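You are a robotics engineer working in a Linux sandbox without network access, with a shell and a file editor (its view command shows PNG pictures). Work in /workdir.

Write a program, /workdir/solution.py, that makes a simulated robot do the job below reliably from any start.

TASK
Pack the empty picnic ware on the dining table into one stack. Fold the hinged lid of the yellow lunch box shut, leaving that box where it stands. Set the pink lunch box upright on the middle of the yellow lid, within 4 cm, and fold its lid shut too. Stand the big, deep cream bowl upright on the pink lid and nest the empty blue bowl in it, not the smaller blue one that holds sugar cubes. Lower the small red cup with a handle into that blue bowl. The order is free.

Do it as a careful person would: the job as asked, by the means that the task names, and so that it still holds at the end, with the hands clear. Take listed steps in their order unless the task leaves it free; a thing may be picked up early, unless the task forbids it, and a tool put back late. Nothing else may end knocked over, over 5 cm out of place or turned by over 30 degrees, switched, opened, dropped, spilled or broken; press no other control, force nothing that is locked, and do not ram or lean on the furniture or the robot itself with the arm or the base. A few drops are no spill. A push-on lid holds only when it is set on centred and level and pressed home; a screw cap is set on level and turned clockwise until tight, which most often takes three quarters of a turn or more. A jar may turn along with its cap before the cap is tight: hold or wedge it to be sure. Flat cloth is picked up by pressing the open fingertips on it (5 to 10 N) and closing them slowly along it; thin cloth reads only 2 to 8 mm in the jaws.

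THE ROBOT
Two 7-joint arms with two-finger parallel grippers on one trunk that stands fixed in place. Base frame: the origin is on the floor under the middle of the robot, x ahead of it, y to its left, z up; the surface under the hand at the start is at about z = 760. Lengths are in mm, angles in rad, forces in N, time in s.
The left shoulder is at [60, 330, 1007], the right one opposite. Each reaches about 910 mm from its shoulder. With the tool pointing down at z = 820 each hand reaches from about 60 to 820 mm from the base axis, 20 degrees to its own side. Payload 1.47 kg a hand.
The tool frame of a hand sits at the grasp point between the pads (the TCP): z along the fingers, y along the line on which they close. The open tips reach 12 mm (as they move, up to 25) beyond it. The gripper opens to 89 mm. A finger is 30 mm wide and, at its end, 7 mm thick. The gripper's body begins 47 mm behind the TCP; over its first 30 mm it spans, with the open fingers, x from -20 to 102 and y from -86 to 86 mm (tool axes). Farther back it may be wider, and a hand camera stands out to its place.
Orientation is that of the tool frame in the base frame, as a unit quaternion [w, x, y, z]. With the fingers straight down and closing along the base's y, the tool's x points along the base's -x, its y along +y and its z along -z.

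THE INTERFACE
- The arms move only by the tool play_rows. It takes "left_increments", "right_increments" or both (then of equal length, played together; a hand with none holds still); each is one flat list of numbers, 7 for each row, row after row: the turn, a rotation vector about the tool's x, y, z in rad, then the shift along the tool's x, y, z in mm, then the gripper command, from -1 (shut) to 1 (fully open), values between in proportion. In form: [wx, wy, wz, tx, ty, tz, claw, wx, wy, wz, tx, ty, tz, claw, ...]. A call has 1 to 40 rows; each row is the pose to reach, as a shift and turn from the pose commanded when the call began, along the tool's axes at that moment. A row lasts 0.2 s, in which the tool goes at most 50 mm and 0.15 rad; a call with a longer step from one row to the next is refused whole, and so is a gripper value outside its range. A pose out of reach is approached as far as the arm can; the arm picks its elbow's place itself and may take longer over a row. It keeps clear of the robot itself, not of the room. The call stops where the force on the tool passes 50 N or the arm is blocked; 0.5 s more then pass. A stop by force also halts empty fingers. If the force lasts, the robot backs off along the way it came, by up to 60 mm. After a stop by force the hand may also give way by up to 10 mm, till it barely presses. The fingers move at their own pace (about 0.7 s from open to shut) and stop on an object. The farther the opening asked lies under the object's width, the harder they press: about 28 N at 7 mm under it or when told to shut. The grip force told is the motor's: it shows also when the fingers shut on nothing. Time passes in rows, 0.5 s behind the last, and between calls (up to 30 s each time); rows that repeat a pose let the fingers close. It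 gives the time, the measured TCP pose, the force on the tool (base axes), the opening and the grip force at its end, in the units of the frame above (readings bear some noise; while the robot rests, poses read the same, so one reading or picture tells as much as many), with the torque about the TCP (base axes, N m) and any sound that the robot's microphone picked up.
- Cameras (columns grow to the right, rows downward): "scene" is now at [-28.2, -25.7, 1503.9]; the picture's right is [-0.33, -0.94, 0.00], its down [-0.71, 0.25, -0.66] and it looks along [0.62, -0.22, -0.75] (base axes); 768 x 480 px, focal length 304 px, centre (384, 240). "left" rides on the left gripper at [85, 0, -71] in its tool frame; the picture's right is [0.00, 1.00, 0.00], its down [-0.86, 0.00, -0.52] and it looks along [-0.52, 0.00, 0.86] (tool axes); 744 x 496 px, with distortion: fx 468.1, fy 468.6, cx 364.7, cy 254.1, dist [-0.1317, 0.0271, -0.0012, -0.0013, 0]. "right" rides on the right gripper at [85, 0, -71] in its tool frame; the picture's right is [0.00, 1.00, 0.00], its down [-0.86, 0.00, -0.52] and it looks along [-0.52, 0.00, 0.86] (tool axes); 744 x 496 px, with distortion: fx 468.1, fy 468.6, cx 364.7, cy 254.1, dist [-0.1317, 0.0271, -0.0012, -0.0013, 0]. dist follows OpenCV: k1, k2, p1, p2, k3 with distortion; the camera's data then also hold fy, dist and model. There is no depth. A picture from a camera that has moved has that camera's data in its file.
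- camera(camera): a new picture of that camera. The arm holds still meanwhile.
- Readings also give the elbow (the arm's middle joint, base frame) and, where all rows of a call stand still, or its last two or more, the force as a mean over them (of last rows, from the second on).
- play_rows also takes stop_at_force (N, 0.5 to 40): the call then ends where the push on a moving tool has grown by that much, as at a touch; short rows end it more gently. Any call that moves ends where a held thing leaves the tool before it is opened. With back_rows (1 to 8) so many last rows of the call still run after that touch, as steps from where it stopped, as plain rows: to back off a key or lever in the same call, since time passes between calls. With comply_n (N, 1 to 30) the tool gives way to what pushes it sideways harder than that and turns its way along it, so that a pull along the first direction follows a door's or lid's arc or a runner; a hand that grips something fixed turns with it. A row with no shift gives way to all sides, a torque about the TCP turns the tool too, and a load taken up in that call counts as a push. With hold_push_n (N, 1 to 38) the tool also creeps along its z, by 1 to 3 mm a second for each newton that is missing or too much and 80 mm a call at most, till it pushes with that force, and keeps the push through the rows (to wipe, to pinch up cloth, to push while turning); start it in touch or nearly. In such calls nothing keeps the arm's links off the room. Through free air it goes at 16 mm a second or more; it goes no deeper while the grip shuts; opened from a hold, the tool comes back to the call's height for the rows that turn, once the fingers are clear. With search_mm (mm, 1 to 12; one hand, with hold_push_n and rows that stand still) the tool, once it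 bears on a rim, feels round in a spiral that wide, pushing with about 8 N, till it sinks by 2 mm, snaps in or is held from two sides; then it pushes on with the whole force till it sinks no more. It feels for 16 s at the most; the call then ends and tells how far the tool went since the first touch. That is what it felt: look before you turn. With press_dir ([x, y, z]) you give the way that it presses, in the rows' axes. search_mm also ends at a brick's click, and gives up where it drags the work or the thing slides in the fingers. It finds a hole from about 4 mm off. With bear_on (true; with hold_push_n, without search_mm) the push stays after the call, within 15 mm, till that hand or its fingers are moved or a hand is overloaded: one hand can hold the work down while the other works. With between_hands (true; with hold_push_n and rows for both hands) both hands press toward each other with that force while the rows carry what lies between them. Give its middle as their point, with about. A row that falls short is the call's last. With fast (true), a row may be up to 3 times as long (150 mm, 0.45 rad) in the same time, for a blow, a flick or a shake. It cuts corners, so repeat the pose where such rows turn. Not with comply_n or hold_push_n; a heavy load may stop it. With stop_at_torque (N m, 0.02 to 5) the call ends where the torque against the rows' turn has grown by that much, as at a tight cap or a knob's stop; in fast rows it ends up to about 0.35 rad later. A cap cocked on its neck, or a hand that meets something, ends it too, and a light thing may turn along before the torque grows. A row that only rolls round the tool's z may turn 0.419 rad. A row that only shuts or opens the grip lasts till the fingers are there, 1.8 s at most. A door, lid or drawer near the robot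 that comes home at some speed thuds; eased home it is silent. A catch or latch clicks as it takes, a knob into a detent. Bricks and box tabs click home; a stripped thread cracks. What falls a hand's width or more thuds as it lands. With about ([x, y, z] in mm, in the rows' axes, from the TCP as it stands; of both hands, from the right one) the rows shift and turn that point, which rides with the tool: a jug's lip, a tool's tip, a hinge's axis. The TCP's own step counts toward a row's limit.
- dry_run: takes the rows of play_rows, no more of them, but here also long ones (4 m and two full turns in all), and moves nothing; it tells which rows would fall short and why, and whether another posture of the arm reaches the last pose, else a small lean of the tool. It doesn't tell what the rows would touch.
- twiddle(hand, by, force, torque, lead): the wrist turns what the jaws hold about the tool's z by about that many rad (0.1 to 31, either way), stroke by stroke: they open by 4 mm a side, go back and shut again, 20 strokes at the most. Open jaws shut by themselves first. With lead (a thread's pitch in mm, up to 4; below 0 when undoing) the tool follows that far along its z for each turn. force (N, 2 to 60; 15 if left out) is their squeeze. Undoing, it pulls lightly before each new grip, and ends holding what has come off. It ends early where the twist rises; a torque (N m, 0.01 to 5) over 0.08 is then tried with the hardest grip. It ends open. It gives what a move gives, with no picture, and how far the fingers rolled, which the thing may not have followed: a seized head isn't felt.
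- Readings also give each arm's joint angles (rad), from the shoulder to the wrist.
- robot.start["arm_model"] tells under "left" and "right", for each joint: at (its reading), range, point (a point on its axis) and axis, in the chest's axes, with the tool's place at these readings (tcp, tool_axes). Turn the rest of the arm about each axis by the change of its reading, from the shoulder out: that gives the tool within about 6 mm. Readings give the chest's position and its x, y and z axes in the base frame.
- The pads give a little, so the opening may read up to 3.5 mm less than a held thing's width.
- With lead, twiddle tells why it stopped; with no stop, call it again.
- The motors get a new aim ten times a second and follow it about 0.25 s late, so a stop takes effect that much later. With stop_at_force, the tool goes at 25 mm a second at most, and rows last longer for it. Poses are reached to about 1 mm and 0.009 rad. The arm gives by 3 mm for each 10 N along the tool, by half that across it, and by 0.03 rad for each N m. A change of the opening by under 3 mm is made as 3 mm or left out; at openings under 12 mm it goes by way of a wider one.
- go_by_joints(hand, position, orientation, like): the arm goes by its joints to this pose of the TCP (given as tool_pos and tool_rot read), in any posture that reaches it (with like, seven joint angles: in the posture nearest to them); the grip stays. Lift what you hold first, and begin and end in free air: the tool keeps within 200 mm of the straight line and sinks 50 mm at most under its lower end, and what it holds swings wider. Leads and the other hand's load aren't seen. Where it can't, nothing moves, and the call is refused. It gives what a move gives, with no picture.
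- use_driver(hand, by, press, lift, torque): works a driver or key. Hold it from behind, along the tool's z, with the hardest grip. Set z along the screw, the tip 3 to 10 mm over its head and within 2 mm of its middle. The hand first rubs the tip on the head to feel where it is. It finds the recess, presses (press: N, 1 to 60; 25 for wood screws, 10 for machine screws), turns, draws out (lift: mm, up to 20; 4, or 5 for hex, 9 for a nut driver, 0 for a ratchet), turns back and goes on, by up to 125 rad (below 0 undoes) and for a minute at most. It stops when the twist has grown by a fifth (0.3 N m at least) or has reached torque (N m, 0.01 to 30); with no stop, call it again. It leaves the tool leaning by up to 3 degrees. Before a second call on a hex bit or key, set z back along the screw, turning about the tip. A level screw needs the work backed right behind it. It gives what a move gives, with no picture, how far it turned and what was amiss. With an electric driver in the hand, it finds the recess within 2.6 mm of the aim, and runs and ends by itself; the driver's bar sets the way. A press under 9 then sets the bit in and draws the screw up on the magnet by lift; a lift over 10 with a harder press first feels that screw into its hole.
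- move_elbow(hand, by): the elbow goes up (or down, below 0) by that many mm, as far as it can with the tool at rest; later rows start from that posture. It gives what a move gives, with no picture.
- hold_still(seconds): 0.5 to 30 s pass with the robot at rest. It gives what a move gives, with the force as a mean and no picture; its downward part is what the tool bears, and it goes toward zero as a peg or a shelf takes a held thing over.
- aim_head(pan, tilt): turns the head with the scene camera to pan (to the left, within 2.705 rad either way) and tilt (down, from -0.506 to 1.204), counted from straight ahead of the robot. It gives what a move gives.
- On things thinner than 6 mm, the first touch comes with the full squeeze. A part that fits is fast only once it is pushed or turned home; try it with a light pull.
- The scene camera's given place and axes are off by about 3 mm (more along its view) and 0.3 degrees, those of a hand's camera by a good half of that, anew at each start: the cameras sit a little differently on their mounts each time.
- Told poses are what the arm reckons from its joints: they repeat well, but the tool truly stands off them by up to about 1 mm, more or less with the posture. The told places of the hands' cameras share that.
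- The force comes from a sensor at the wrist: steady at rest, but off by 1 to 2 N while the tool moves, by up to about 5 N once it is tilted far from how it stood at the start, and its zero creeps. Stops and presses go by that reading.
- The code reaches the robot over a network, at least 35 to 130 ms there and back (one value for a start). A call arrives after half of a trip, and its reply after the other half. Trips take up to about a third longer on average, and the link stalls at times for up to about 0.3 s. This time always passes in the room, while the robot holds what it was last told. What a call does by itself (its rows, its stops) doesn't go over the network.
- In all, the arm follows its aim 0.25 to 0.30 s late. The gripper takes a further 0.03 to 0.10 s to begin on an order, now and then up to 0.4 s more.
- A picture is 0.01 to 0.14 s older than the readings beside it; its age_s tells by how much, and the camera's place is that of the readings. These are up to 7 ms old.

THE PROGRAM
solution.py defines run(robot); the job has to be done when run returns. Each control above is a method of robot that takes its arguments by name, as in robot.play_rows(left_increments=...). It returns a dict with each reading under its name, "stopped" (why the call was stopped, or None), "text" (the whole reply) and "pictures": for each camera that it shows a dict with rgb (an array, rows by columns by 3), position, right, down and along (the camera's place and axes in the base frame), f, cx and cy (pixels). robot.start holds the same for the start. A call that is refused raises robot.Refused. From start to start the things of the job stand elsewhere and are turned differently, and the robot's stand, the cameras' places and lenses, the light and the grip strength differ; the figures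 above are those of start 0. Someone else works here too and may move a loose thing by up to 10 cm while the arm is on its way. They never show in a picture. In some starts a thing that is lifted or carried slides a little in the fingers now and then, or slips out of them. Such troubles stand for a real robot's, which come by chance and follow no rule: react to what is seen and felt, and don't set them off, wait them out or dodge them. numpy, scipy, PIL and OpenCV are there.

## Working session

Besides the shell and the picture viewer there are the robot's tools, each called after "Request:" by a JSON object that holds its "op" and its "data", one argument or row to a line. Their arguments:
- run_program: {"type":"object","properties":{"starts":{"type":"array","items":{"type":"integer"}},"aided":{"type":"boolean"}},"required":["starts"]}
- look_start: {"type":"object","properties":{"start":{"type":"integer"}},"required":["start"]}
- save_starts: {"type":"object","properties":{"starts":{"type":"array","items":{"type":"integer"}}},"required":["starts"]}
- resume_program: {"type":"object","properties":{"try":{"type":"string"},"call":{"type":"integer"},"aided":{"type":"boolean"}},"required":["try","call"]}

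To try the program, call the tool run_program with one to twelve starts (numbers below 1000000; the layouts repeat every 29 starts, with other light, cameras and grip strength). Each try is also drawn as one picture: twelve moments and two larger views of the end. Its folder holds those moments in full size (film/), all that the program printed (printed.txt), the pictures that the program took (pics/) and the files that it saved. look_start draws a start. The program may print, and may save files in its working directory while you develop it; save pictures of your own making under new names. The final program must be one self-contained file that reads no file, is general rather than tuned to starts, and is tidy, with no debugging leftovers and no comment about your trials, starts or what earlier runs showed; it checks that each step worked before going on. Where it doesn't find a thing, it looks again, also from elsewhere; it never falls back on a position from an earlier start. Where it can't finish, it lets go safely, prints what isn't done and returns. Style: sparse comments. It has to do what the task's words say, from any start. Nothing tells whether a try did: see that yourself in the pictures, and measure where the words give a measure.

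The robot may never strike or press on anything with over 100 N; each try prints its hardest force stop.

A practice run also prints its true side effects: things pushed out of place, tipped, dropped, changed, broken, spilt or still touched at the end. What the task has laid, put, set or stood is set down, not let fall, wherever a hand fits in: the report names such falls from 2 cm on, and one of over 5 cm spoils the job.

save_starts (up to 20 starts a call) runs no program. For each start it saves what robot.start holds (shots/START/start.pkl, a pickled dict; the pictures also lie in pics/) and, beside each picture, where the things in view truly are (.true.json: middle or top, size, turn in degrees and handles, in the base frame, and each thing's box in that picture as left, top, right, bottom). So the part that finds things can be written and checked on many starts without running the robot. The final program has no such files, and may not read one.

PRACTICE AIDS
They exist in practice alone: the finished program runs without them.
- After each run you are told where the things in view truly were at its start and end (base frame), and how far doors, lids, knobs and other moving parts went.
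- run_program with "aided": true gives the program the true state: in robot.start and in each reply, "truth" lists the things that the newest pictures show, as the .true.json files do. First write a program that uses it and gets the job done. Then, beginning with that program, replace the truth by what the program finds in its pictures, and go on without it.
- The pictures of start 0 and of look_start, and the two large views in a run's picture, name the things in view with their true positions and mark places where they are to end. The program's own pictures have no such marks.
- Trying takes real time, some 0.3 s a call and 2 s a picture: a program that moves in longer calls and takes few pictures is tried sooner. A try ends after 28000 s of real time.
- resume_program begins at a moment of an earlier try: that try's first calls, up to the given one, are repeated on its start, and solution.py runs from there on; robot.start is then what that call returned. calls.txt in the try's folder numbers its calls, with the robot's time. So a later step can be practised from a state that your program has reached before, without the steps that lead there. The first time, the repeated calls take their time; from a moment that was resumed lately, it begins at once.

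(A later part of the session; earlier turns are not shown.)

View /workdir/view/a.png

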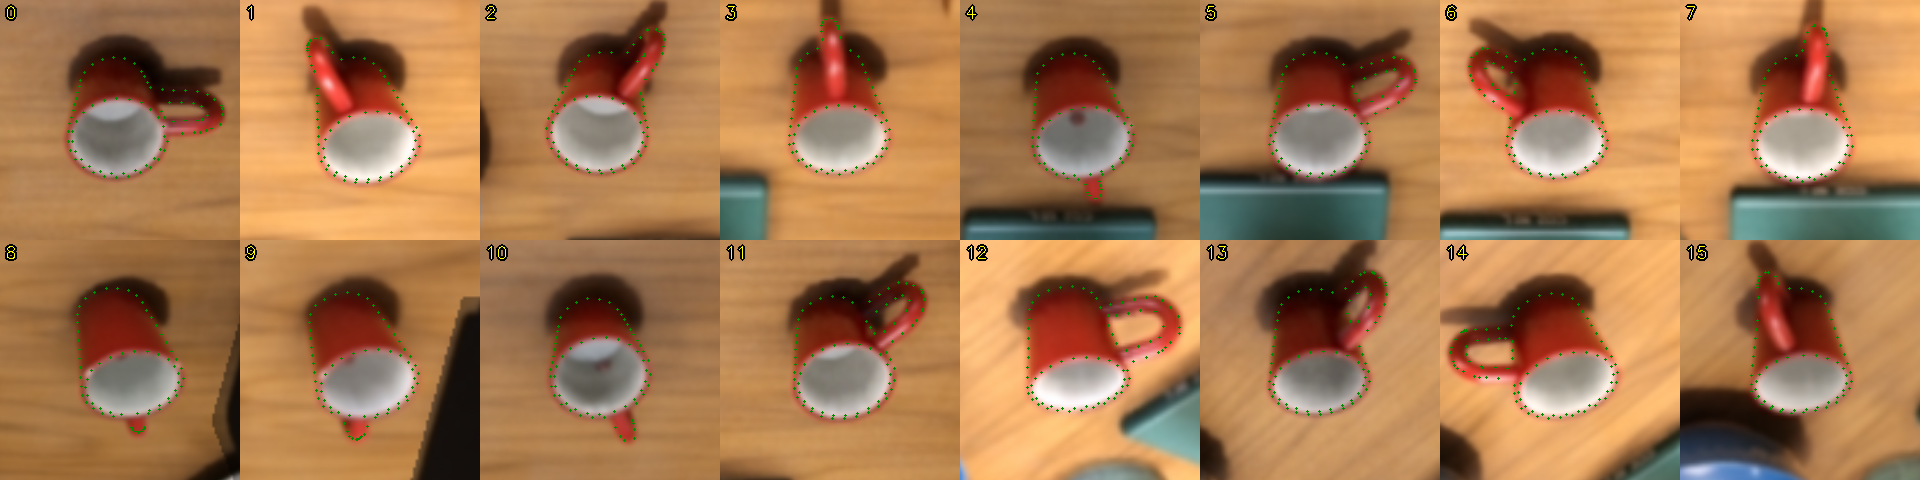

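```bash
cd /workdir && ls . src dev runs | head -100 && wc -l src/*.py && cat src/10_shapes.py
```

```text
.:
__pycache__
dev
pics
runs
shots
solution.py
src
start0
view

dev:
cam.py
cups.py
g1.py
g2.py
g3.py
kin.py
lab.py
lg.sh
mk.sh
mont.py
replay.py
summ.py
t1.py
t2.py
t3.py
t4.py
trace.py
x1.py
x2.py
x3.py
x4.py
xlib.py

runs:
004_start3
005_start3
006_start3
007_start0
008_start0
008_start3
009_start0
009_start1
009_start2
009_start3

src:
10_shapes.py
20_sight.py
30_motion.py
40_plan.py
50_job.py
  205 src/10_shapes.py
  301 src/20_sight.py
  108 src/30_motion.py
  192 src/40_plan.py
  263 src/50_job.py
 1069 total
"""Packs the picnic ware into one stack. Lengths in mm, angles in rad, poses as 4x4 matrices."""
from copy import copy
from dataclasses import dataclass, replace
from functools import lru_cache

import cv2
import numpy as np
from scipy.spatial import ConvexHull
from scipy.spatial.transform import Rotation

X, Y, Z = np.eye(3)
FLAT = np.array([1.0, 1.0, 0.0])
TABLE = 760.0
rad = np.radians


# ---------------------------------------------------------------- geometry

def unit(v):
    return v / np.linalg.norm(v)


def rot(vector):
    return Rotation.from_rotvec(vector).as_matrix()


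def rotvec(matrix):
    return Rotation.from_matrix(matrix).as_rotvec()


def heading(angle):
    return np.array([np.cos(angle), np.sin(angle), 0.0])


def azimuth(v):
    return np.arctan2(v[1], v[0])


def pose(position=(0, 0, 0), axes=np.eye(3)):
    T = np.eye(4)
    T[:3, :3], T[:3, 3] = axes, position
    return T


def apply(T, points):
    return points @ T[:3, :3].T + T[:3, 3]


def shifted(T, by):
    return pose(T[:3, 3] + by, T[:3, :3])


def backed(T, by):
    return shifted(T, -by * T[:3, 2])


def turn_about(point, vector):
    R = rot(vector)
    return pose(point - R @ point, R)


def axes_from(z, y):
    z = unit(z)
    y = unit(y - z * (y @ z))
    return np.column_stack([np.cross(y, z), y, z])


def apart(a, b):
    return np.linalg.norm((a - b) * FLAT)


def circle(radius, z, n=28):
    t = np.linspace(0, 2 * np.pi, n, endpoint=False)
    return np.column_stack([radius * np.cos(t), radius * np.sin(t), np.full(n, z)])


def oblong(half_x, half_y, corner, z):
    t = np.concatenate([np.linspace(0, np.pi / 2, 5) + k * np.pi / 2 for k in range(4)])
    sx, sy = np.repeat([1, -1, -1, 1], 5), np.repeat([1, 1, -1, -1], 5)
    return np.column_stack([sx * (half_x - corner) + corner * np.cos(t),
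                            sy * (half_y - corner) + corner * np.sin(t), np.full(20, z)])


def block(xs, ys, zs, step=None):
    axes = [np.linspace(lo, hi, 2 + int(abs(hi - lo) / step) if step else 2) for lo, hi in (xs, ys, zs)]
    return np.stack(np.meshgrid(*axes), -1).reshape(-1, 3)


# ---------------------------------------------------------------- the ware

@dataclass(eq=False)
class Part:
    """A convex piece in its thing's frame. A mouth is the flat opening of a vessel."""
    paint: str
    points: np.ndarray
    kind: str = "body"

    def __post_init__(self):
        self.planes = None if self.kind == "mouth" else np.unique(ConvexHull(self.points).equations.round(3), axis=0)


# A box's x points from its hinge to its catch; the cup's x points to its handle.
BOXES = ("yellow", "pink")
BOX_RIM, BOX_TOP, BOX_HALF_LENGTH = 43.0, 74.0, 105.0
HINGE = np.array([-71.0, 0.0, 44.0])
LID_OPEN = rad(105)
CUP_RADIUS, CUP_HEIGHT = 28.5, 55.0
BOWLS = {"cream": dict(radius=85.0, height=70.0, flare=rad(16), floor=5.0, profile=[(71, 21), (51, 0)]),
         "blue": dict(radius=74.0, height=59.5, flare=rad(20), floor=5.0, profile=[(59, 18), (43, 0)])}


def box_parts(paint):
    body = [oblong(69, BOX_HALF_LENGTH, 22, BOX_RIM), oblong(63, 99, 20, 1)]
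    lid = [oblong(69, BOX_HALF_LENGTH, 22, 44), oblong(65, 101, 21, 68), oblong(58, 94, 18, BOX_TOP - 1)]
    return [Part(paint, np.vstack(body)), Part(paint, np.vstack(lid), "lid")]


def bowl_parts(paint):
    bowl = BOWLS[paint]
    rim = circle(bowl["radius"], bowl["height"])
    return [Part(paint, np.vstack([rim] + [circle(r, z) for r, z in bowl["profile"]]), "shell"),
            Part(paint, rim, "mouth")]


def cup_parts():
    bead = 4.3 * np.vstack([circle(1, 0, 8), [Z, -Z]])
    spine = np.array([[27, 0, 47], [48, 0, 47], [59, 0, 40], [61, 0, 28], [51, 0, 16], [27, 0, 13]])
    handle = [Part("cup", np.vstack([a + bead, b + bead]), "handle") for a, b in zip(spine, spine[1:])]
    body = Part("cup", np.vstack([circle(CUP_RADIUS, CUP_HEIGHT), circle(27, 1)]))
    return [body, Part("white", circle(26, CUP_HEIGHT), "mouth")] + handle


PARTS = {"yellow": box_parts("yellow"), "pink": box_parts("pink"),
         "cream": bowl_parts("cream"), "blue": bowl_parts("blue"), "cup": cup_parts()}


@dataclass(frozen=True, eq=False)
class Thing:
    name: str
    T: np.ndarray
    lid: float = 0.0
    match: float = 0.0

    @property
    def at(self):
        return self.T[:3, 3]

    @property
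    def tilt(self):
        return np.arccos(np.clip(self.T[2, 2], -1, 1))

    @property
    def middle(self):
        return apply(self.T, PARTS[self.name][0].points.mean(0))

    def frame(self, part):
        return self.T @ turn_about(HINGE, -self.lid * Y) if part.kind == "lid" else self.T

    def points(self):
        return np.vstack([apply(self.frame(part), part.points) for part in PARTS[self.name]])

    def distance(self, points, kinds=("body", "lid", "shell", "handle")):
        """How near the nearest of the points comes; below 0 inside."""
        points = points[np.linalg.norm(points - self.at, axis=1) < 280]
        nearest = 100.0
        for part in PARTS[self.name] if len(points) else []:
            local = apply(np.linalg.inv(self.frame(part)), points)
            if part.kind == "shell" and part.kind in kinds:
                bowl = BOWLS[self.name]
                knots = np.array([(bowl["radius"], bowl["height"]), *bowl["profile"], (0, 0)])
                wall = np.linspace(knots[:-1], knots[1:], 12).reshape(-1, 2)
                across = np.hypot(local[:, 0], local[:, 1])
                nearest = min(nearest, np.hypot(across[:, None] - wall[:, 0], local[:, 2:] - wall[:, 1]).min() - 4)
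            elif part.kind in kinds:
                nearest = min(nearest, (local @ part.planes[:, :3].T + part.planes[:, 3]).max(1).min())
        return nearest

    def resting_on(self, height):
        return replace(self, T=shifted(self.T, (height - self.points()[:, 2].min()) * Z))


# ---------------------------------------------------------------- the gripper

def tip_reach(gap):
    return np.interp(gap, [0, 20, 40, 58, 75, 89], [24.5, 25.3, 24.3, 21.6, 17.4, 12.0])


def finger_blocks(gap, step=None):
    tip, face = tip_reach(gap), gap / 2
    return [block((-15, 15), (side * face, side * (face + thick)), (tip - back, tip - front), step)
            for side in (-1, 1) for thick, front, back in ((7, 0, 14), (13, 14, 42))]


def linkage_blocks(gap, step=None):
    tip, face, knee = tip_reach(gap), gap / 2, 52 + 0.39 * gap
    return [block((-8, 8), (side * face, side * out), (tip - back, tip - front), step)
            for side in (-1, 1) for out, front, back in ((face + 26, 42, 60), (knee, 60, 100))]


def body_blocks(step=None):
    """Palm, wrist column and camera."""
    return [block((-22, 22), (-50, 50), (-95, -47), step), block((-35, 35), (-50, 50), (-290, -95), step and 2 * step),
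            block((76, 108), (-14, 14), (-98, -62), step)]
```

```bash
cd /workdir && cat src/0*.py; cat src/20_sight.py
```

```text
# ---------------------------------------------------------------- seeing

WOOD = np.array([185.0, 131.0, 79.0])
WARE_PAINTS = ("yellow", "pink", "cream", "blue", "red")


def ramp(value, start, full):
    return np.clip((value - start) / (full - start), 0, 1)


def hue_sat_val(rgb):
    hue, sat, val = cv2.split(cv2.cvtColor(np.float32(rgb) / 255, cv2.COLOR_RGB2HSV))
    return (hue + 90) % 360 - 90, sat, val


def colour_gains(view):
    """White balance of a camera, taken from the commonest colour on the table: its wood."""
    spots, _ = view.project(block((300, 850), (-450, 500), (TABLE, TABLE), 10))
    pixels = view.read(view.rgb, spots)[view.read(view.open, spots) > 0.99]
    pixels = pixels[(pixels.min(1) > 25) & (pixels[:, 1] > 70) & (pixels.max(1) < 253)]
    casts = np.log(pixels / WOOD)
    casts = casts - casts[:, 1:2]
    cast = np.zeros(3)
    for width in (0.45, 0.3, 0.2, 0.15, 0.15):
        alike = (np.abs(casts - cast) < [width, 1, 1.5 * width]).all(1)
        if alike.sum() > 100:
            cast = np.median(casts[alike], axis=0)
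    return np.exp(-np.clip(cast, -0.4, 0.4))


def paints(rgb):
    hue, sat, val = hue_sat_val(rgb)
    lit = ramp(val, 0.16, 0.26)
    golden = ramp(hue, 33.5, 37.5) * ramp(hue, 74, 68) * lit
    deep = ramp(sat - np.interp(hue, [35, 42, 50, 60], [0.72, 0.58, 0.43, 0.27]).astype(np.float32), -0.04, 0.04)
    rosy = ramp(hue, -75, -65) * ramp(hue - 12 * ramp(sat, 0.3, 0.55), 6, -2) * ramp(sat, 0.07, 0.14) * lit
    found = {
        "yellow": golden * deep,
        "cream": golden * (1 - deep) * ramp(sat, 0.06, 0.14),
        "pink": rosy * ramp(sat, 0.74, 0.64),
        "red": ramp(hue, -14, -8) * ramp(hue, 21, 14) * ramp(sat, 0.5, 0.62) * ramp(val, 0.08, 0.16),
        "blue": ramp(hue, 180, 195) * ramp(hue, 250, 235) * ramp(sat, 0.15, 0.3) * ramp(val, 0.12, 0.24),
        "white": ramp(sat, 0.4, 0.28) * ramp(val, 0.22, 0.32),
        "wood": ramp(hue, 19, 23) * ramp(hue, 37.5, 34.5) * ramp(sat, 0.25, 0.35) * ramp(val, 0.12, 0.2),
    }
    found["cup"] = np.maximum(found["red"], found["white"])
    found["ware"] = np.max([found[paint] for paint in WARE_PAINTS], axis=0)
    found["vague"] = np.max([found["ware"], ramp(sat, 0.3, 0.2), ramp(val, 0.14, 0.08)], axis=0)
    return found


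class View:
    """A picture without distortion, with its colours sorted."""

    def __init__(self, picture, gains, hidden=()):
        self.origin = np.asarray(picture["position"], float)
        self.axes = np.array([picture["right"], picture["down"], picture["along"]], float)
        self.centre = np.array([picture["cx"], picture["cy"]], float)
        self.f = picture["f"]
        rgb = picture["rgb"]
        self.size = rgb.shape[1::-1]
        self.open = np.ones(rgb.shape[:2], np.float32)
        self.doubt = 0.55 if "dist" in picture else 1.0
        if "dist" in picture:
            lens = np.array([[self.f, 0, self.centre[0]], [0, picture["fy"], self.centre[1]], [0, 0, 1]])
            self.f *= 0.93
            pinhole = np.array([[self.f, 0, self.centre[0]], [0, self.f, self.centre[1]], [0, 0, 1]])
            maps = cv2.initUndistortRectifyMap(lens, np.asarray(picture["dist"], float), None, pinhole,
                                               self.size, cv2.CV_32FC1)
            rgb = cv2.remap(rgb, *maps, cv2.INTER_LINEAR)
            self.open = cv2.erode(cv2.remap(self.open, *maps, cv2.INTER_NEAREST), np.ones((3, 3), np.uint8))
        for corners in hidden:
            self.draw(self.open, corners, 0)
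        self.rgb = cv2.GaussianBlur(np.float32(np.minimum(rgb * gains, 255)), (0, 0), 0.7)
        self.paint = paints(self.rgb)

    def project(self, points):
        local = (points - self.origin) @ self.axes.T
        depth = local[..., 2]
        return self.centre + self.f * local[..., :2] / np.maximum(depth, 1)[..., None], depth

    def draw(self, image, points, value):
        pixels, depth = self.project(points)
        if (depth > 15).sum() > 2:
            cv2.fillConvexPoly(image, cv2.convexHull(np.int32(pixels[depth > 15] * 8)), value, shift=3)

    def past(self, things):
        """The same view, blind where these things stand in the way."""
        view = copy(self)
        view.open = self.open.copy()
        for thing in things:
            for part in self.shown_parts(thing):
                self.draw(view.open, apply(thing.frame(part), part.points), 0)
        return view

    def read(self, image, pixels):
        grid = np.float32(np.clip(pixels, -9, 9999))
        values = cv2.remap(image, grid if grid.ndim == 3 else grid[None], None, cv2.INTER_LINEAR)
        return values if grid.ndim == 3 else values[0]

    def evidence(self, paint, points):
        """1 where the points show that paint, -1 on plain background, 0 where they may be hidden."""
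        pixels, _ = self.project(points)
        own = self.read(self.paint[paint], pixels)
        vague = self.read(self.paint["vague"], pixels)
        if paint == "white":
            vague = vague * (1 - self.read(self.paint["red"], pixels))
        return (own - (1 - np.maximum(own, vague))) * self.read(self.open, pixels)

    def shown_parts(self, thing):
        mouths = [part for part in PARTS[thing.name] if part.kind == "mouth"]
        facing = mouths and unit(self.origin - apply(thing.T, mouths[0].points.mean(0))) @ thing.T[:3, 2] > 0.15
        return [part for part in PARTS[thing.name] if part.kind != ("shell" if facing else "mouth")]

    def filling(self, thing):
        """As shares of the thing's silhouette: its colours inside, and all that they could have covered."""
        labels = np.zeros(self.open.shape, np.uint8)
        for part in sorted(self.shown_parts(thing), key=lambda part: part.kind == "mouth"):
            self.draw(labels, apply(thing.frame(part), part.points), 1 + (part.paint == "white"))
        if not labels.any():
            return np.zeros(2)
        band = int(min((50 if thing.name in BOXES else 22) * self.f / max(self.project(thing.at)[1], 1), 90))
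        x, y, w, h = cv2.boundingRect(labels)
        box = np.s_[max(y - band, 0):y + h + band, max(x - band, 0):x + w + band]
        labels, colour = labels[box], self.paint["red" if thing.name == "cup" else thing.name][box]
        own = np.choose(labels, [0, colour, self.paint["white"][box]])
        unhidden = np.maximum(own, 1 - (self.paint["ware"][box] - colour))
        beside = cv2.distanceTransform(np.uint8(labels == 0), cv2.DIST_L2, 3)
        due = np.where(labels > 0, unhidden, colour * (beside < band) * (beside > band / 8))
        weight = self.open[box] / np.count_nonzero(labels)
        return np.array([(own * weight).sum(), (due * weight).sum()])

    def outline(self, thing, spacing):
        """Per part: points of the thing's contour in the room, and their outward normals in the picture."""
        hulls = []
        for part in self.shown_parts(thing):
            points = apply(thing.frame(part), part.points)
            pixels, depth = self.project(points)
            points, pixels = points[depth > 15], pixels[depth > 15]
            if len(points) < 4:
                continue
            order = cv2.convexHull(np.float32(pixels), returnPoints=False).ravel()
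            sides = np.roll(pixels[order], -1, 0) - pixels[order]
            normals = sides[:, ::-1] * [1, -1] / np.maximum(np.linalg.norm(sides, axis=1), 1e-9)[:, None]
            hulls.append((part, points[order], normals, (normals * pixels[order]).sum(1)))
        for part, corners, normals, _ in hulls:
            sides = np.roll(corners, -1, 0) - corners
            run = np.r_[0, np.cumsum(np.linalg.norm(sides, axis=1))]
            marks = np.arange(spacing / 2, run[-1], spacing)
            k = np.searchsorted(run, marks, side="right") - 1
            points = corners[k] + sides[k] * ((marks - run[k]) / np.diff(run)[k])[:, None]
            pixels, _ = self.project(points)
            keep = self.read(self.open, pixels) > 0.99 if len(points) else np.zeros(0, bool)
            for other, _, other_normals, offsets in hulls:
                if other is not part and other.paint == part.paint:
                    margin = -0.1 if part.kind == other.kind else 1.5
                    keep &= (pixels @ other_normals.T - offsets).max(1) > margin
            if keep.any():
                yield part, points[keep], normals[k][keep]

    def edges(self, paint, points, normals, reach):
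        """Seeks the paint's edge along each normal. Gives its offset (mm), strength, and if the place shows."""
        pixels, depth = self.project(points)
        mm = depth / self.f
        stride = np.maximum(1.0, reach / mm / 18)
        steps = np.arange(-21, 22)
        line = pixels[:, None] + normals[:, None] * (steps * stride[:, None])[..., None]
        own, rgb, clear = (self.read(image, line) for image in (self.paint[paint], self.rgb, self.open))
        inner, outer = (own[:, :-6] + own[:, 1:-5]) / 2, (own[:, 5:-1] + own[:, 6:]) / 2
        contrast = np.linalg.norm(rgb[:, 2:-4] - rgb[:, 4:-2], axis=2)
        offsets = steps[3:-3] * (stride * mm)[:, None]
        span = np.maximum(reach, 3 * mm)[:, None]
        strength = inner * (np.maximum(inner - outer, 0) + 0.25) * np.sqrt(contrast / 40)
        strength *= (np.minimum(clear[:, :-6], clear[:, 6:]) > 0.99) * (np.abs(offsets) <= span)
        best = np.argmax(strength * (1 - 0.4 * (offsets / span) ** 2), axis=1)
        rows = np.arange(len(points))
        around = np.clip(best[:, None] + [-1, 0, 1], 0, offsets.shape[1] - 1)
        weights = contrast[rows[:, None], around] ** 2 + 1e-6
        offset = (offsets[rows[:, None], around] * weights).sum(1) / weights.sum(1)
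        vague = self.read(self.paint["vague"], line[:, 18])
        shows = np.maximum(own[:, 18], 1 - vague) * (np.minimum(clear[:, 18], clear[:, 24]) > 0.99)
        return offset, ramp(strength[rows, best], 0.15, 0.5), shows, depth


# How far a fit may stray from its guess: shift x, y, z, turn x, y, z, and the lid.
LEVEL = np.array([40, 40, 0.05, 1e-4, 1e-4, 0.5, 0.3])
LOOSE = np.array([40, 40, 30, 0.4, 0.4, 0.5, 0.3])
IN_HAND = np.array([8, 8, 8, 0.15, 0.15, 0.15, 0.1])


def fit(guess, views, slack=LEVEL, reach=22):
    """Draws a thing's contour onto the edges in the views, each of which may be a little off sideways."""
    errors = [view.doubt * np.hypot(3, 0.005 * np.linalg.norm(guess.at - view.origin)) for view in views]
    slack = np.r_[slack, np.repeat(errors, 2)]
    thing, moved = guess, np.zeros(len(slack))
    spacing = 4 if guess.name == "cup" else 7

    def as_seen(k):
        return replace(thing, T=shifted(thing.T, moved[7 + 2 * k:9 + 2 * k] @ views[k].axes[:2]))

    for span in (reach, reach, reach * 0.7, reach * 0.5, reach * 0.3, 4, 3, 3):
        normal, pull = np.diag(1 / slack ** 2), -moved / slack ** 2
        on_edge = showing = total = 0.0
        for k, view in enumerate(views):
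            for part, points, normals in view.outline(as_seen(k), spacing):
                offset, strength, shows, depth = view.edges(part.paint, points, normals, span)
                slant = ((view.project(points)[0] - view.centre) * normals).sum(1) / view.f
                outward = normals @ view.axes[:2] - slant[:, None] * view.axes[2]
                J = np.zeros((len(points), len(slack)))
                J[:, :3], J[:, 3:6] = outward, np.cross(points - thing.at, outward)
                if thing.name in BOWLS:
                    J[:, 3:6] -= np.outer(J[:, 3:6] @ thing.T[:3, 2], thing.T[:3, 2])
                if part.kind == "lid" and guess.lid > 0:
                    J[:, 6] = (np.cross(points - apply(thing.T, HINGE), thing.T[:3, 1]) * outward).sum(1)
                J[:, 7 + 2 * k:9 + 2 * k] = normals
                noise = 0.8 + depth / view.f * 1.2
                weight = strength / (1 + (offset / np.maximum(span / 2.5, noise)) ** 2) ** 2 / (4 * noise ** 2)
                normal += (J.T * weight) @ J
                pull += (J.T * weight) @ offset
                hit = strength * (np.abs(offset) < 1 + 1.3 * noise)
                on_edge += hit.sum()
                showing += np.maximum(shows, hit).sum()
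                total += len(points)
        step = np.linalg.solve(normal, pull)
        moved += step
        lid = np.clip(thing.lid + step[6], 0, LID_OPEN + 0.03) if thing.name in BOXES else 0.0
        thing = Thing(thing.name, pose(thing.at + step[:3], rot(step[3:6]) @ thing.T[:3, :3]), lid)
    own, due = sum(view.filling(as_seen(k)) for k, view in enumerate(views))
    return replace(thing, match=on_edge / max(showing, 0.45 * total, 25) * own / max(due, 0.2))


def attitudes(name):
    """The ways in which a thing may rest, each at many turns."""
    upright, inverted = np.eye(3), rot(np.pi * X)
    if name in BOWLS:
        return [(Thing(name, pose(axes=axes)), [0]) for axes in (upright, inverted)]
    turns = np.linspace(0, 2 * np.pi, 24, endpoint=False)
    if name == "cup":
        lying = [rot(rad(22) * Y) @ rot(side * np.pi / 2 * X) for side in (-1, 1)]
        return [(Thing(name, pose(axes=axes)), turns) for axes in [upright, inverted] + lying]
    return [(Thing(name, pose(), lid), turns) for lid in (LID_OPEN, 0.0)]


def candidates(name, views, heights):
    """Coarse places where the views show the thing's colours in its shape."""
    cell, margin = 6.0, 32
    xs, ys = np.arange(0, 1130, cell), np.arange(-780, 830, cell)
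    plane = np.stack(np.meshgrid(xs, ys, [0.0], indexing="ij"), -1)[:, :, 0]
    layers = {}

    def votes(paint, spots):
        total = 0.0
        for i, j, k in np.int32(np.round(spots / cell)):
            if (paint, k) not in layers:
                layers[paint, k] = sum(view.evidence(paint, plane + k * cell * Z) for view in views)
            total = total + layers[paint, k][margin + i:i - margin, margin + j:j - margin]
        return total / len(spots)

    def tally(thing):
        groups = {}
        for part in PARTS[name]:
            if part.kind != ("shell" if thing.T[2, 2] > 0.5 else "mouth"):
                middle = part.points.mean(0)
                spots = [middle] if part.kind == "handle" else middle + 0.85 * (part.points[::2] - middle)
                paint = "red" if part.paint == "cup" else part.paint
                groups.setdefault((part.kind, paint), []).extend(apply(thing.frame(part), np.array(spots)))
        counts = {kind: votes(paint, np.array(spots)) for (kind, paint), spots in groups.items()}
        handle, counts = counts.pop("handle", 0), np.array(list(counts.values()))
        return 0.2 * handle + (counts.min(0) if name == "cup" else counts.mean(0))

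    for height in heights:
        for shape, turns in attitudes(name):
            turned = [replace(shape, T=pose(axes=rot(turn * Z)) @ shape.T).resting_on(height) for turn in turns]
            tallies = np.array([tally(thing) for thing in turned])
            for _ in range(3):
                k, i, j = np.unravel_index(np.argmax(tallies), tallies.shape)
                if tallies[k, i, j] > 0.15:
                    yield replace(turned[k], T=shifted(turned[k].T, [xs[i + margin], ys[j + margin], 0]))
                tallies[:, max(i - 7, 0):i + 8, max(j - 7, 0):j + 8] = -9


def look_alikes(thing):
    """Other poses at the same place that a first fit may have missed."""
    if thing.name in BOXES:
        return [replace(thing, T=thing.T @ pose(axes=rot(turn * Z)), lid=lid)
                for turn in (0, np.pi) for lid in (0.0, LID_OPEN)]
    if thing.name in BOWLS:
        return []
    turns = np.arange(1, 8) * np.pi / 4 if abs(thing.T[2, 2]) > 0.7 else thing.T[2, 1] * rad([136, -136])
    return [replace(thing, T=thing.T @ pose(axes=rot(turn * Z))) for turn in turns]


def ranked(things):
    return sorted(things, key=lambda thing: -thing.match)


def search(name, views, heights):
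    first = ranked(fit(guess, views) for guess in candidates(name, views, heights))
    return ranked(first + [fit(guess, views) for thing in first[:2] for guess in look_alikes(thing)])

cat: 'src/0*.py': No such file or directory
```

```bash
cd /workdir && cat src/30_motion.py src/40_plan.py
```

```text
# ---------------------------------------------------------------- moving

DOWN = np.diag([-1.0, 1.0, -1.0])
WIDE = 88.8
WRIST_BACK, WRIST_ASIDE = 247.0, 76.0


class Trouble(Exception):
    """A step went otherwise than planned."""


class Hand:
    def __init__(self, rig, name):
        self.rig, self.name = rig, name
        self.side = 1 if name == "left" else -1
        self.shoulder = np.array([60.0, 330.0 * self.side, 1007.0])
        self.opening = self.gap
        outward, lean = heading(rad(122) * self.side), rad(21)
        fingers = -Z * np.cos(lean) - outward * np.sin(lean)
        self.rest = pose([310, 500 * self.side, 1190], axes_from(fingers, np.cross(fingers, outward)))

    def reading(self, key):
        return self.rig.state[f"{self.name}_{key}"]

    @property
    def T(self):
        return pose(self.reading("tool_pos"), Rotation.from_quat(np.roll(self.reading("tool_rot"), -1)).as_matrix())

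    @property
    def gap(self):
        return self.reading("finger_gap")

    def wrist(self, T):
        back = apply(T, -WRIST_BACK * Z)
        home = self.shoulder - back
        return back + WRIST_ASIDE * unit(home - T[:3, 2] * (home @ T[:3, 2]))

    def roll(self, T):
        """The tool's heading, unwrapped into the wrist's range, and how far it is from that range's ends."""
        _, _, z, w = Rotation.from_matrix(T[:3, :3] @ DOWN).as_quat()
        bearing = azimuth(apply(T, -WRIST_BACK * Z) - self.shoulder)
        wound = self.side * (2 * np.arctan2(z, w) - bearing) % (2 * np.pi)
        return bearing + self.side * wound, np.pi - abs(wound - np.pi)

    def hulls(self, for_own_camera):
        """Convex pieces of the arm that may hide things from a camera."""
        T = self.T
        pieces = finger_blocks(self.gap) + linkage_blocks(self.gap) + ([] if for_own_camera else body_blocks())
        joints = [apply(T, -WRIST_BACK * Z), self.wrist(T), np.array(self.reading("elbow")), self.shoulder]
        ball = 60 * np.vstack([circle(1, 0, 8), circle(0.7, 0.7, 6), circle(0.7, -0.7, 6)])
        links = [] if for_own_camera else [np.vstack([a + ball, b + ball]) for a, b in zip(joints, joints[1:])]
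        return [apply(T, corners) for corners in pieces] + links

    def path(self, waypoints, step, turn):
        """Poses through the waypoints. Heading and lean are blended apart, so that a load stays level."""
        knots = []
        for T in waypoints:
            yaw, _ = self.roll(T)
            knots.append(np.r_[T[:3, 3], yaw, rotvec(rot(-yaw * Z) @ T[:3, :3] @ DOWN)[:2]])
        poses = []
        for a, b in zip(knots, knots[1:]):
            count = int(max(np.linalg.norm(b[:3] - a[:3]) / step, np.linalg.norm(b[3:] - a[3:]) / turn)) + 1
            for k in np.linspace(a, b, count + 1)[1:]:
                poses.append(pose(k[:3], rot(k[3] * Z) @ rot([k[4], k[5], 0]) @ DOWN))
        return poses

    def rows(self, poses):
        back = np.linalg.inv(self.T)
        claw = np.clip(2 * self.opening / WIDE - 1, -1, 1)
        steps = [back @ T for T in poses]
        return {f"{self.name}_increments": [float(v) for S in steps for v in (*rotvec(S[:3, :3]), *S[:3, 3], claw)]}

    def move(self, *waypoints, step=30, turn=0.12, **options):
        """Gives the reason if the move was stopped."""
        poses = self.path([self.T, *waypoints], step, turn)
        for first in range(0, len(poses), 40):
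            reply = self.rig.call("play_rows", **self.rows(poses[first:first + 40]), **options)
            if reply["stopped"]:
                return reply["stopped"]
        return None

    def grip(self, opening):
        self.opening = opening
        self.rig.call("play_rows", **self.rows([self.T]))


class Rig:
    def __init__(self, robot):
        self.robot, self.state = robot, dict(robot.start)
        self.hands = [Hand(self, "left"), Hand(self, "right")]
        self.gains = {camera: colour_gains(self.view(camera, np.ones(3))) for camera in robot.start["pictures"]}
        self.clicks = 0

    def call(self, control, **arguments):
        reply = getattr(self.robot, control)(**arguments)
        self.state.update(reply)
        self.clicks += "click" in reply["text"]
        return reply

    def view(self, camera, gains):
        arms = [hull for hand in self.hands for hull in hand.hulls(hand.name == camera)]
        return View(self.state["pictures"][camera], gains, arms)

    def look(self, camera):
        self.call("camera", camera=camera)
        return self.view(camera, self.gains[camera])


# ---------------------------------------------------------------- planning

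STACK = ("yellow", "pink", "cream", "blue", "cup")
SEAT = {"yellow": BOX_TOP, "pink": BOX_TOP, "cream": 5.0, "blue": 5.0}
HOVER = 110.0
CRUISE = TABLE + 300
TOO_COSTLY = 400.0


@dataclass(frozen=True, eq=False)
class Grasp:
    """T is the tool's pose in the thing's frame."""
    T: np.ndarray
    opening: float
    release: float
    widths: tuple
    cost: float = 0.0


def wall_grasp(rim, outward, flare, depth, facing, pitch=0.0):
    fingers = -Z * np.cos(flare) - outward * np.sin(flare)
    axes = axes_from(fingers, facing * outward) @ rot(pitch * Y)
    return pose(rim + axes[:, 2] * (depth - 25), axes)


def grasps(thing):
    if thing.name == "pink":
        return [Grasp(wall_grasp([along, end * (BOX_HALF_LENGTH - 1), BOX_RIM], end * Y, rad(7), 30, facing, pitch),
                      36, 22, (1, 12), cost + 12 * pitch ** 2)
                for end in (-1, 1) for facing in (-1, 1) for along, cost in ((-24, 0), (-8, 2))
                for pitch in rad([-20, 0, 20])]
    turns = np.linspace(0, 2 * np.pi, 24, endpoint=False)
    if thing.name in BOWLS:
        bowl = BOWLS[thing.name]
        depth, release = (30, 22) if thing.name == "cream" else (21, 13)
        return [Grasp(wall_grasp((bowl["radius"] - 2) * heading(turn) + bowl["height"] * Z, heading(turn),
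                                 bowl["flare"], depth, facing), 36, release, (1, 14))
                for turn in turns for facing in (-1, 1)]
    found = []
    for turn in turns:
        for pitch in rad([-30, -15, 0, 15, 30, 38]):
            axes = axes_from(-Z, heading(turn)) @ rot(pitch * Y)
            found.append(Grasp(backed(pose(39 * Z, axes), 8), 80, 70, (48, 63), 3 * (pitch - 0.4) ** 2))
    return found


def seat(name, support):
    """The middle of the place on which the thing is to stand."""
    return apply(support.T, SEAT[support.name] * Z)


def goals(name, support):
    """Poses in which the thing may stand on its support."""
    if name == "pink":
        turns = azimuth(support.T[:3, 0]) + np.array([0, np.pi])
    else:
        turns = np.linspace(0, 2 * np.pi, 18, endpoint=False)
    room_for_handle = pose(-9 * X if name == "cup" else 0 * X)
    return [pose(seat(name, support), rot(turn * Z)) @ room_for_handle for turn in turns]


@lru_cache
def gripper_points(gap):
    """The fingers, and all that lies behind them."""
    return np.vstack(finger_blocks(gap, 16)), np.vstack(linkage_blocks(gap, 20) + body_blocks(25))


def arm_points(hand, T, gap, fingers=True):
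    tips, rest = gripper_points(round(gap))
    wrist = hand.wrist(T) + 55 * np.vstack([circle(1, 0, 8), circle(0.7, -0.7, 6), [-Z]])
    return np.vstack([apply(T, np.vstack([tips, rest]) if fingers else rest), wrist])


def clearance(points, things):
    return min([points[:, 2].min() - TABLE] + [thing.distance(points) for thing in things])


def crowding(room, ample=24.0):
    return (5 * max(1 - room / ample, 0)) ** 2 + TOO_COSTLY * (room < 1)


def strain(hand, T):
    """Grows as a pose nears the limits of the arm."""
    stretch = np.linalg.norm(hand.wrist(T) - hand.shoulder)
    _, spare_roll = hand.roll(T)
    lean = np.arccos(np.clip(-T[2, 2], -1, 1))
    across = -hand.side * T[1, 3]
    excess = np.array([(stretch - 560) / 20, (270 - stretch) / 20, (1.1 - spare_roll) / 0.2, (lean - 0.6) / 0.1,
                       (across - 100) / 100])
    impossible = not 190 < stretch < 640 or spare_roll < 0.35
    return (np.maximum(excess, 0) ** 2).sum() + TOO_COSTLY * impossible + 2 * (stretch / 600) ** 2


def blindness(points, thing, views):
    """Grows as low parts of the arm come where the views don't show bare table or ware, or behind the thing."""
    low = points[points[:, 2] < TABLE + 260]
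    if not len(low):
        return 0.0
    free = 0.0
    for view in views:
        pixels, _ = view.project(low)
        known = np.maximum(view.read(view.paint["wood"], pixels), view.read(view.paint["ware"], pixels))
        free = np.maximum(free, known * view.read(view.open, pixels))
    beyond = np.linalg.norm(low[:, :2], axis=1).max() - max(np.linalg.norm(thing.at[:2]), 520)
    return 15 * (1 - free).sum() / len(points) + (max(beyond - 40, 0) / 30) ** 2


def pick_cost(hand, thing, grasp, others, views):
    T = thing.T @ grasp.T
    cost = grasp.cost + strain(hand, T) + strain(hand, backed(T, HOVER)) / 2
    if cost < TOO_COSTLY:
        points = arm_points(hand, T, grasp.opening)
        tips = np.vstack([apply(T, gripper_points(round(gap))[0]) for gap in (grasp.opening, grasp.widths[1] - 6)])
        own = min(thing.distance(tips, ("lid", "handle")), thing.distance(arm_points(hand, T, grasp.opening, False)))
        way_in = np.vstack([points, arm_points(hand, backed(T, HOVER / 2), grasp.opening)])
        cost += crowding(own, 12) + crowding(clearance(way_in, others)) + blindness(points, thing, views)
    return cost


def put_cost(hand, name, grasp, goal, others):
    T = goal @ grasp.T
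    cost = strain(hand, T) + strain(hand, shifted(T, 90 * Z)) / 2
    if cost < TOO_COSTLY:
        cost += crowding(clearance(arm_points(hand, T, grasp.release, name != "blue"), others), 14)
    return cost


def best_transfer(hands, thing, places, others, views):
    """The hand, grasp and place that suit best, or None."""
    picks = [(pick_cost(hand, thing, grasp, others, views), hand, grasp) for hand in hands for grasp in grasps(thing)]
    best, least = None, TOO_COSTLY
    for cost, hand, grasp in sorted(picks, key=lambda entry: entry[0])[:16]:
        start, _ = hand.roll(thing.T @ grasp.T)
        for place in places if cost < least else []:
            swing = hand.roll(place @ grasp.T)[0] - start
            total = cost + put_cost(hand, thing.name, grasp, place, others) + 0.25 * swing ** 2
            if total < least:
                best, least = (hand, grasp, place), total
    return best


def raised(T, height, slope):
    """A pose higher up and, for far places, nearer to the robot, where the view has shown free air."""
    rise = max(height - T[2, 3], 0)
    out = T[:3, 3] * FLAT
    return shifted(T, rise * Z - unit(out) * np.clip(np.linalg.norm(out) - 500, 0, slope * rise))


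def best_route(hand, target, things, load=None):
    """Waypoints to the target, no higher than needed. The load is given in the tool's frame."""
    start = hand.T
    carried = load.points() if load else np.zeros((0, 3))
    carried = np.vstack([carried, (carried + np.roll(carried, 1, 0)) / 2])

    def room(T):
        return clearance(np.vstack([arm_points(hand, T, max(hand.gap, hand.opening)), apply(T, carried)]), things)

    lowest = TABLE + 100 + start[2, 3] - apply(start, carried)[:, 2].min() if load else CRUISE
    wanted = min(20, room(start) - 2, room(target) - 2)
    best, least = None, np.inf
    for height in max(lowest, min(start[2, 3], target[2, 3]), target[2, 3] * bool(load)) + np.arange(0, 200, 30):
        for slope in (0.8, 0.4, 0.0):
            route = [raised(start, height, slope), raised(target, height, slope), target]
            cost = (height - lowest) / 60 + 4 * (0.8 - slope)
            if cost < least:
                poses = hand.path([start, *route], 22, 0.2)
                cost += 3 * max(wanted - min(map(room, poses)), 0) + max(strain(hand, T) for T in poses) / 5
            if cost < least:
                best, least = route, cost
    return best


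def lid_sweep(box, aside, facing):
    """Poses of shut fingers that push the lid over, from behind it to above its catch."""
    axes = box.T[:3, :3] @ axes_from(-Z, facing * Y)
    spots = [HINGE + rot(-angle * Y) @ [115, aside, 30] - 15 * X for angle in np.arange(box.lid + 0.21, 0.38, -0.1)]
    spots.append([48, 0, BOX_TOP + 22])
    return [pose(apply(box.T, spot + tip_reach(0) * Z), axes) for spot in np.array(spots)]


def best_sweep(hands, box, others):
    options = []
    for hand in hands:
        for aside in (0, -45, 45):
            for facing in (-1, 1):
                poses = lid_sweep(box, aside, facing)
                room = min(clearance(arm_points(hand, T, 0), others) for T in poses[::3] + poses[-1:])
                cost = max(strain(hand, T) for T in poses) + crowding(room) + abs(aside) / 30 + (facing > 0)
                options.append((cost, hand, aside, facing))
    return min(options, key=lambda option: option[0])[1:]
```

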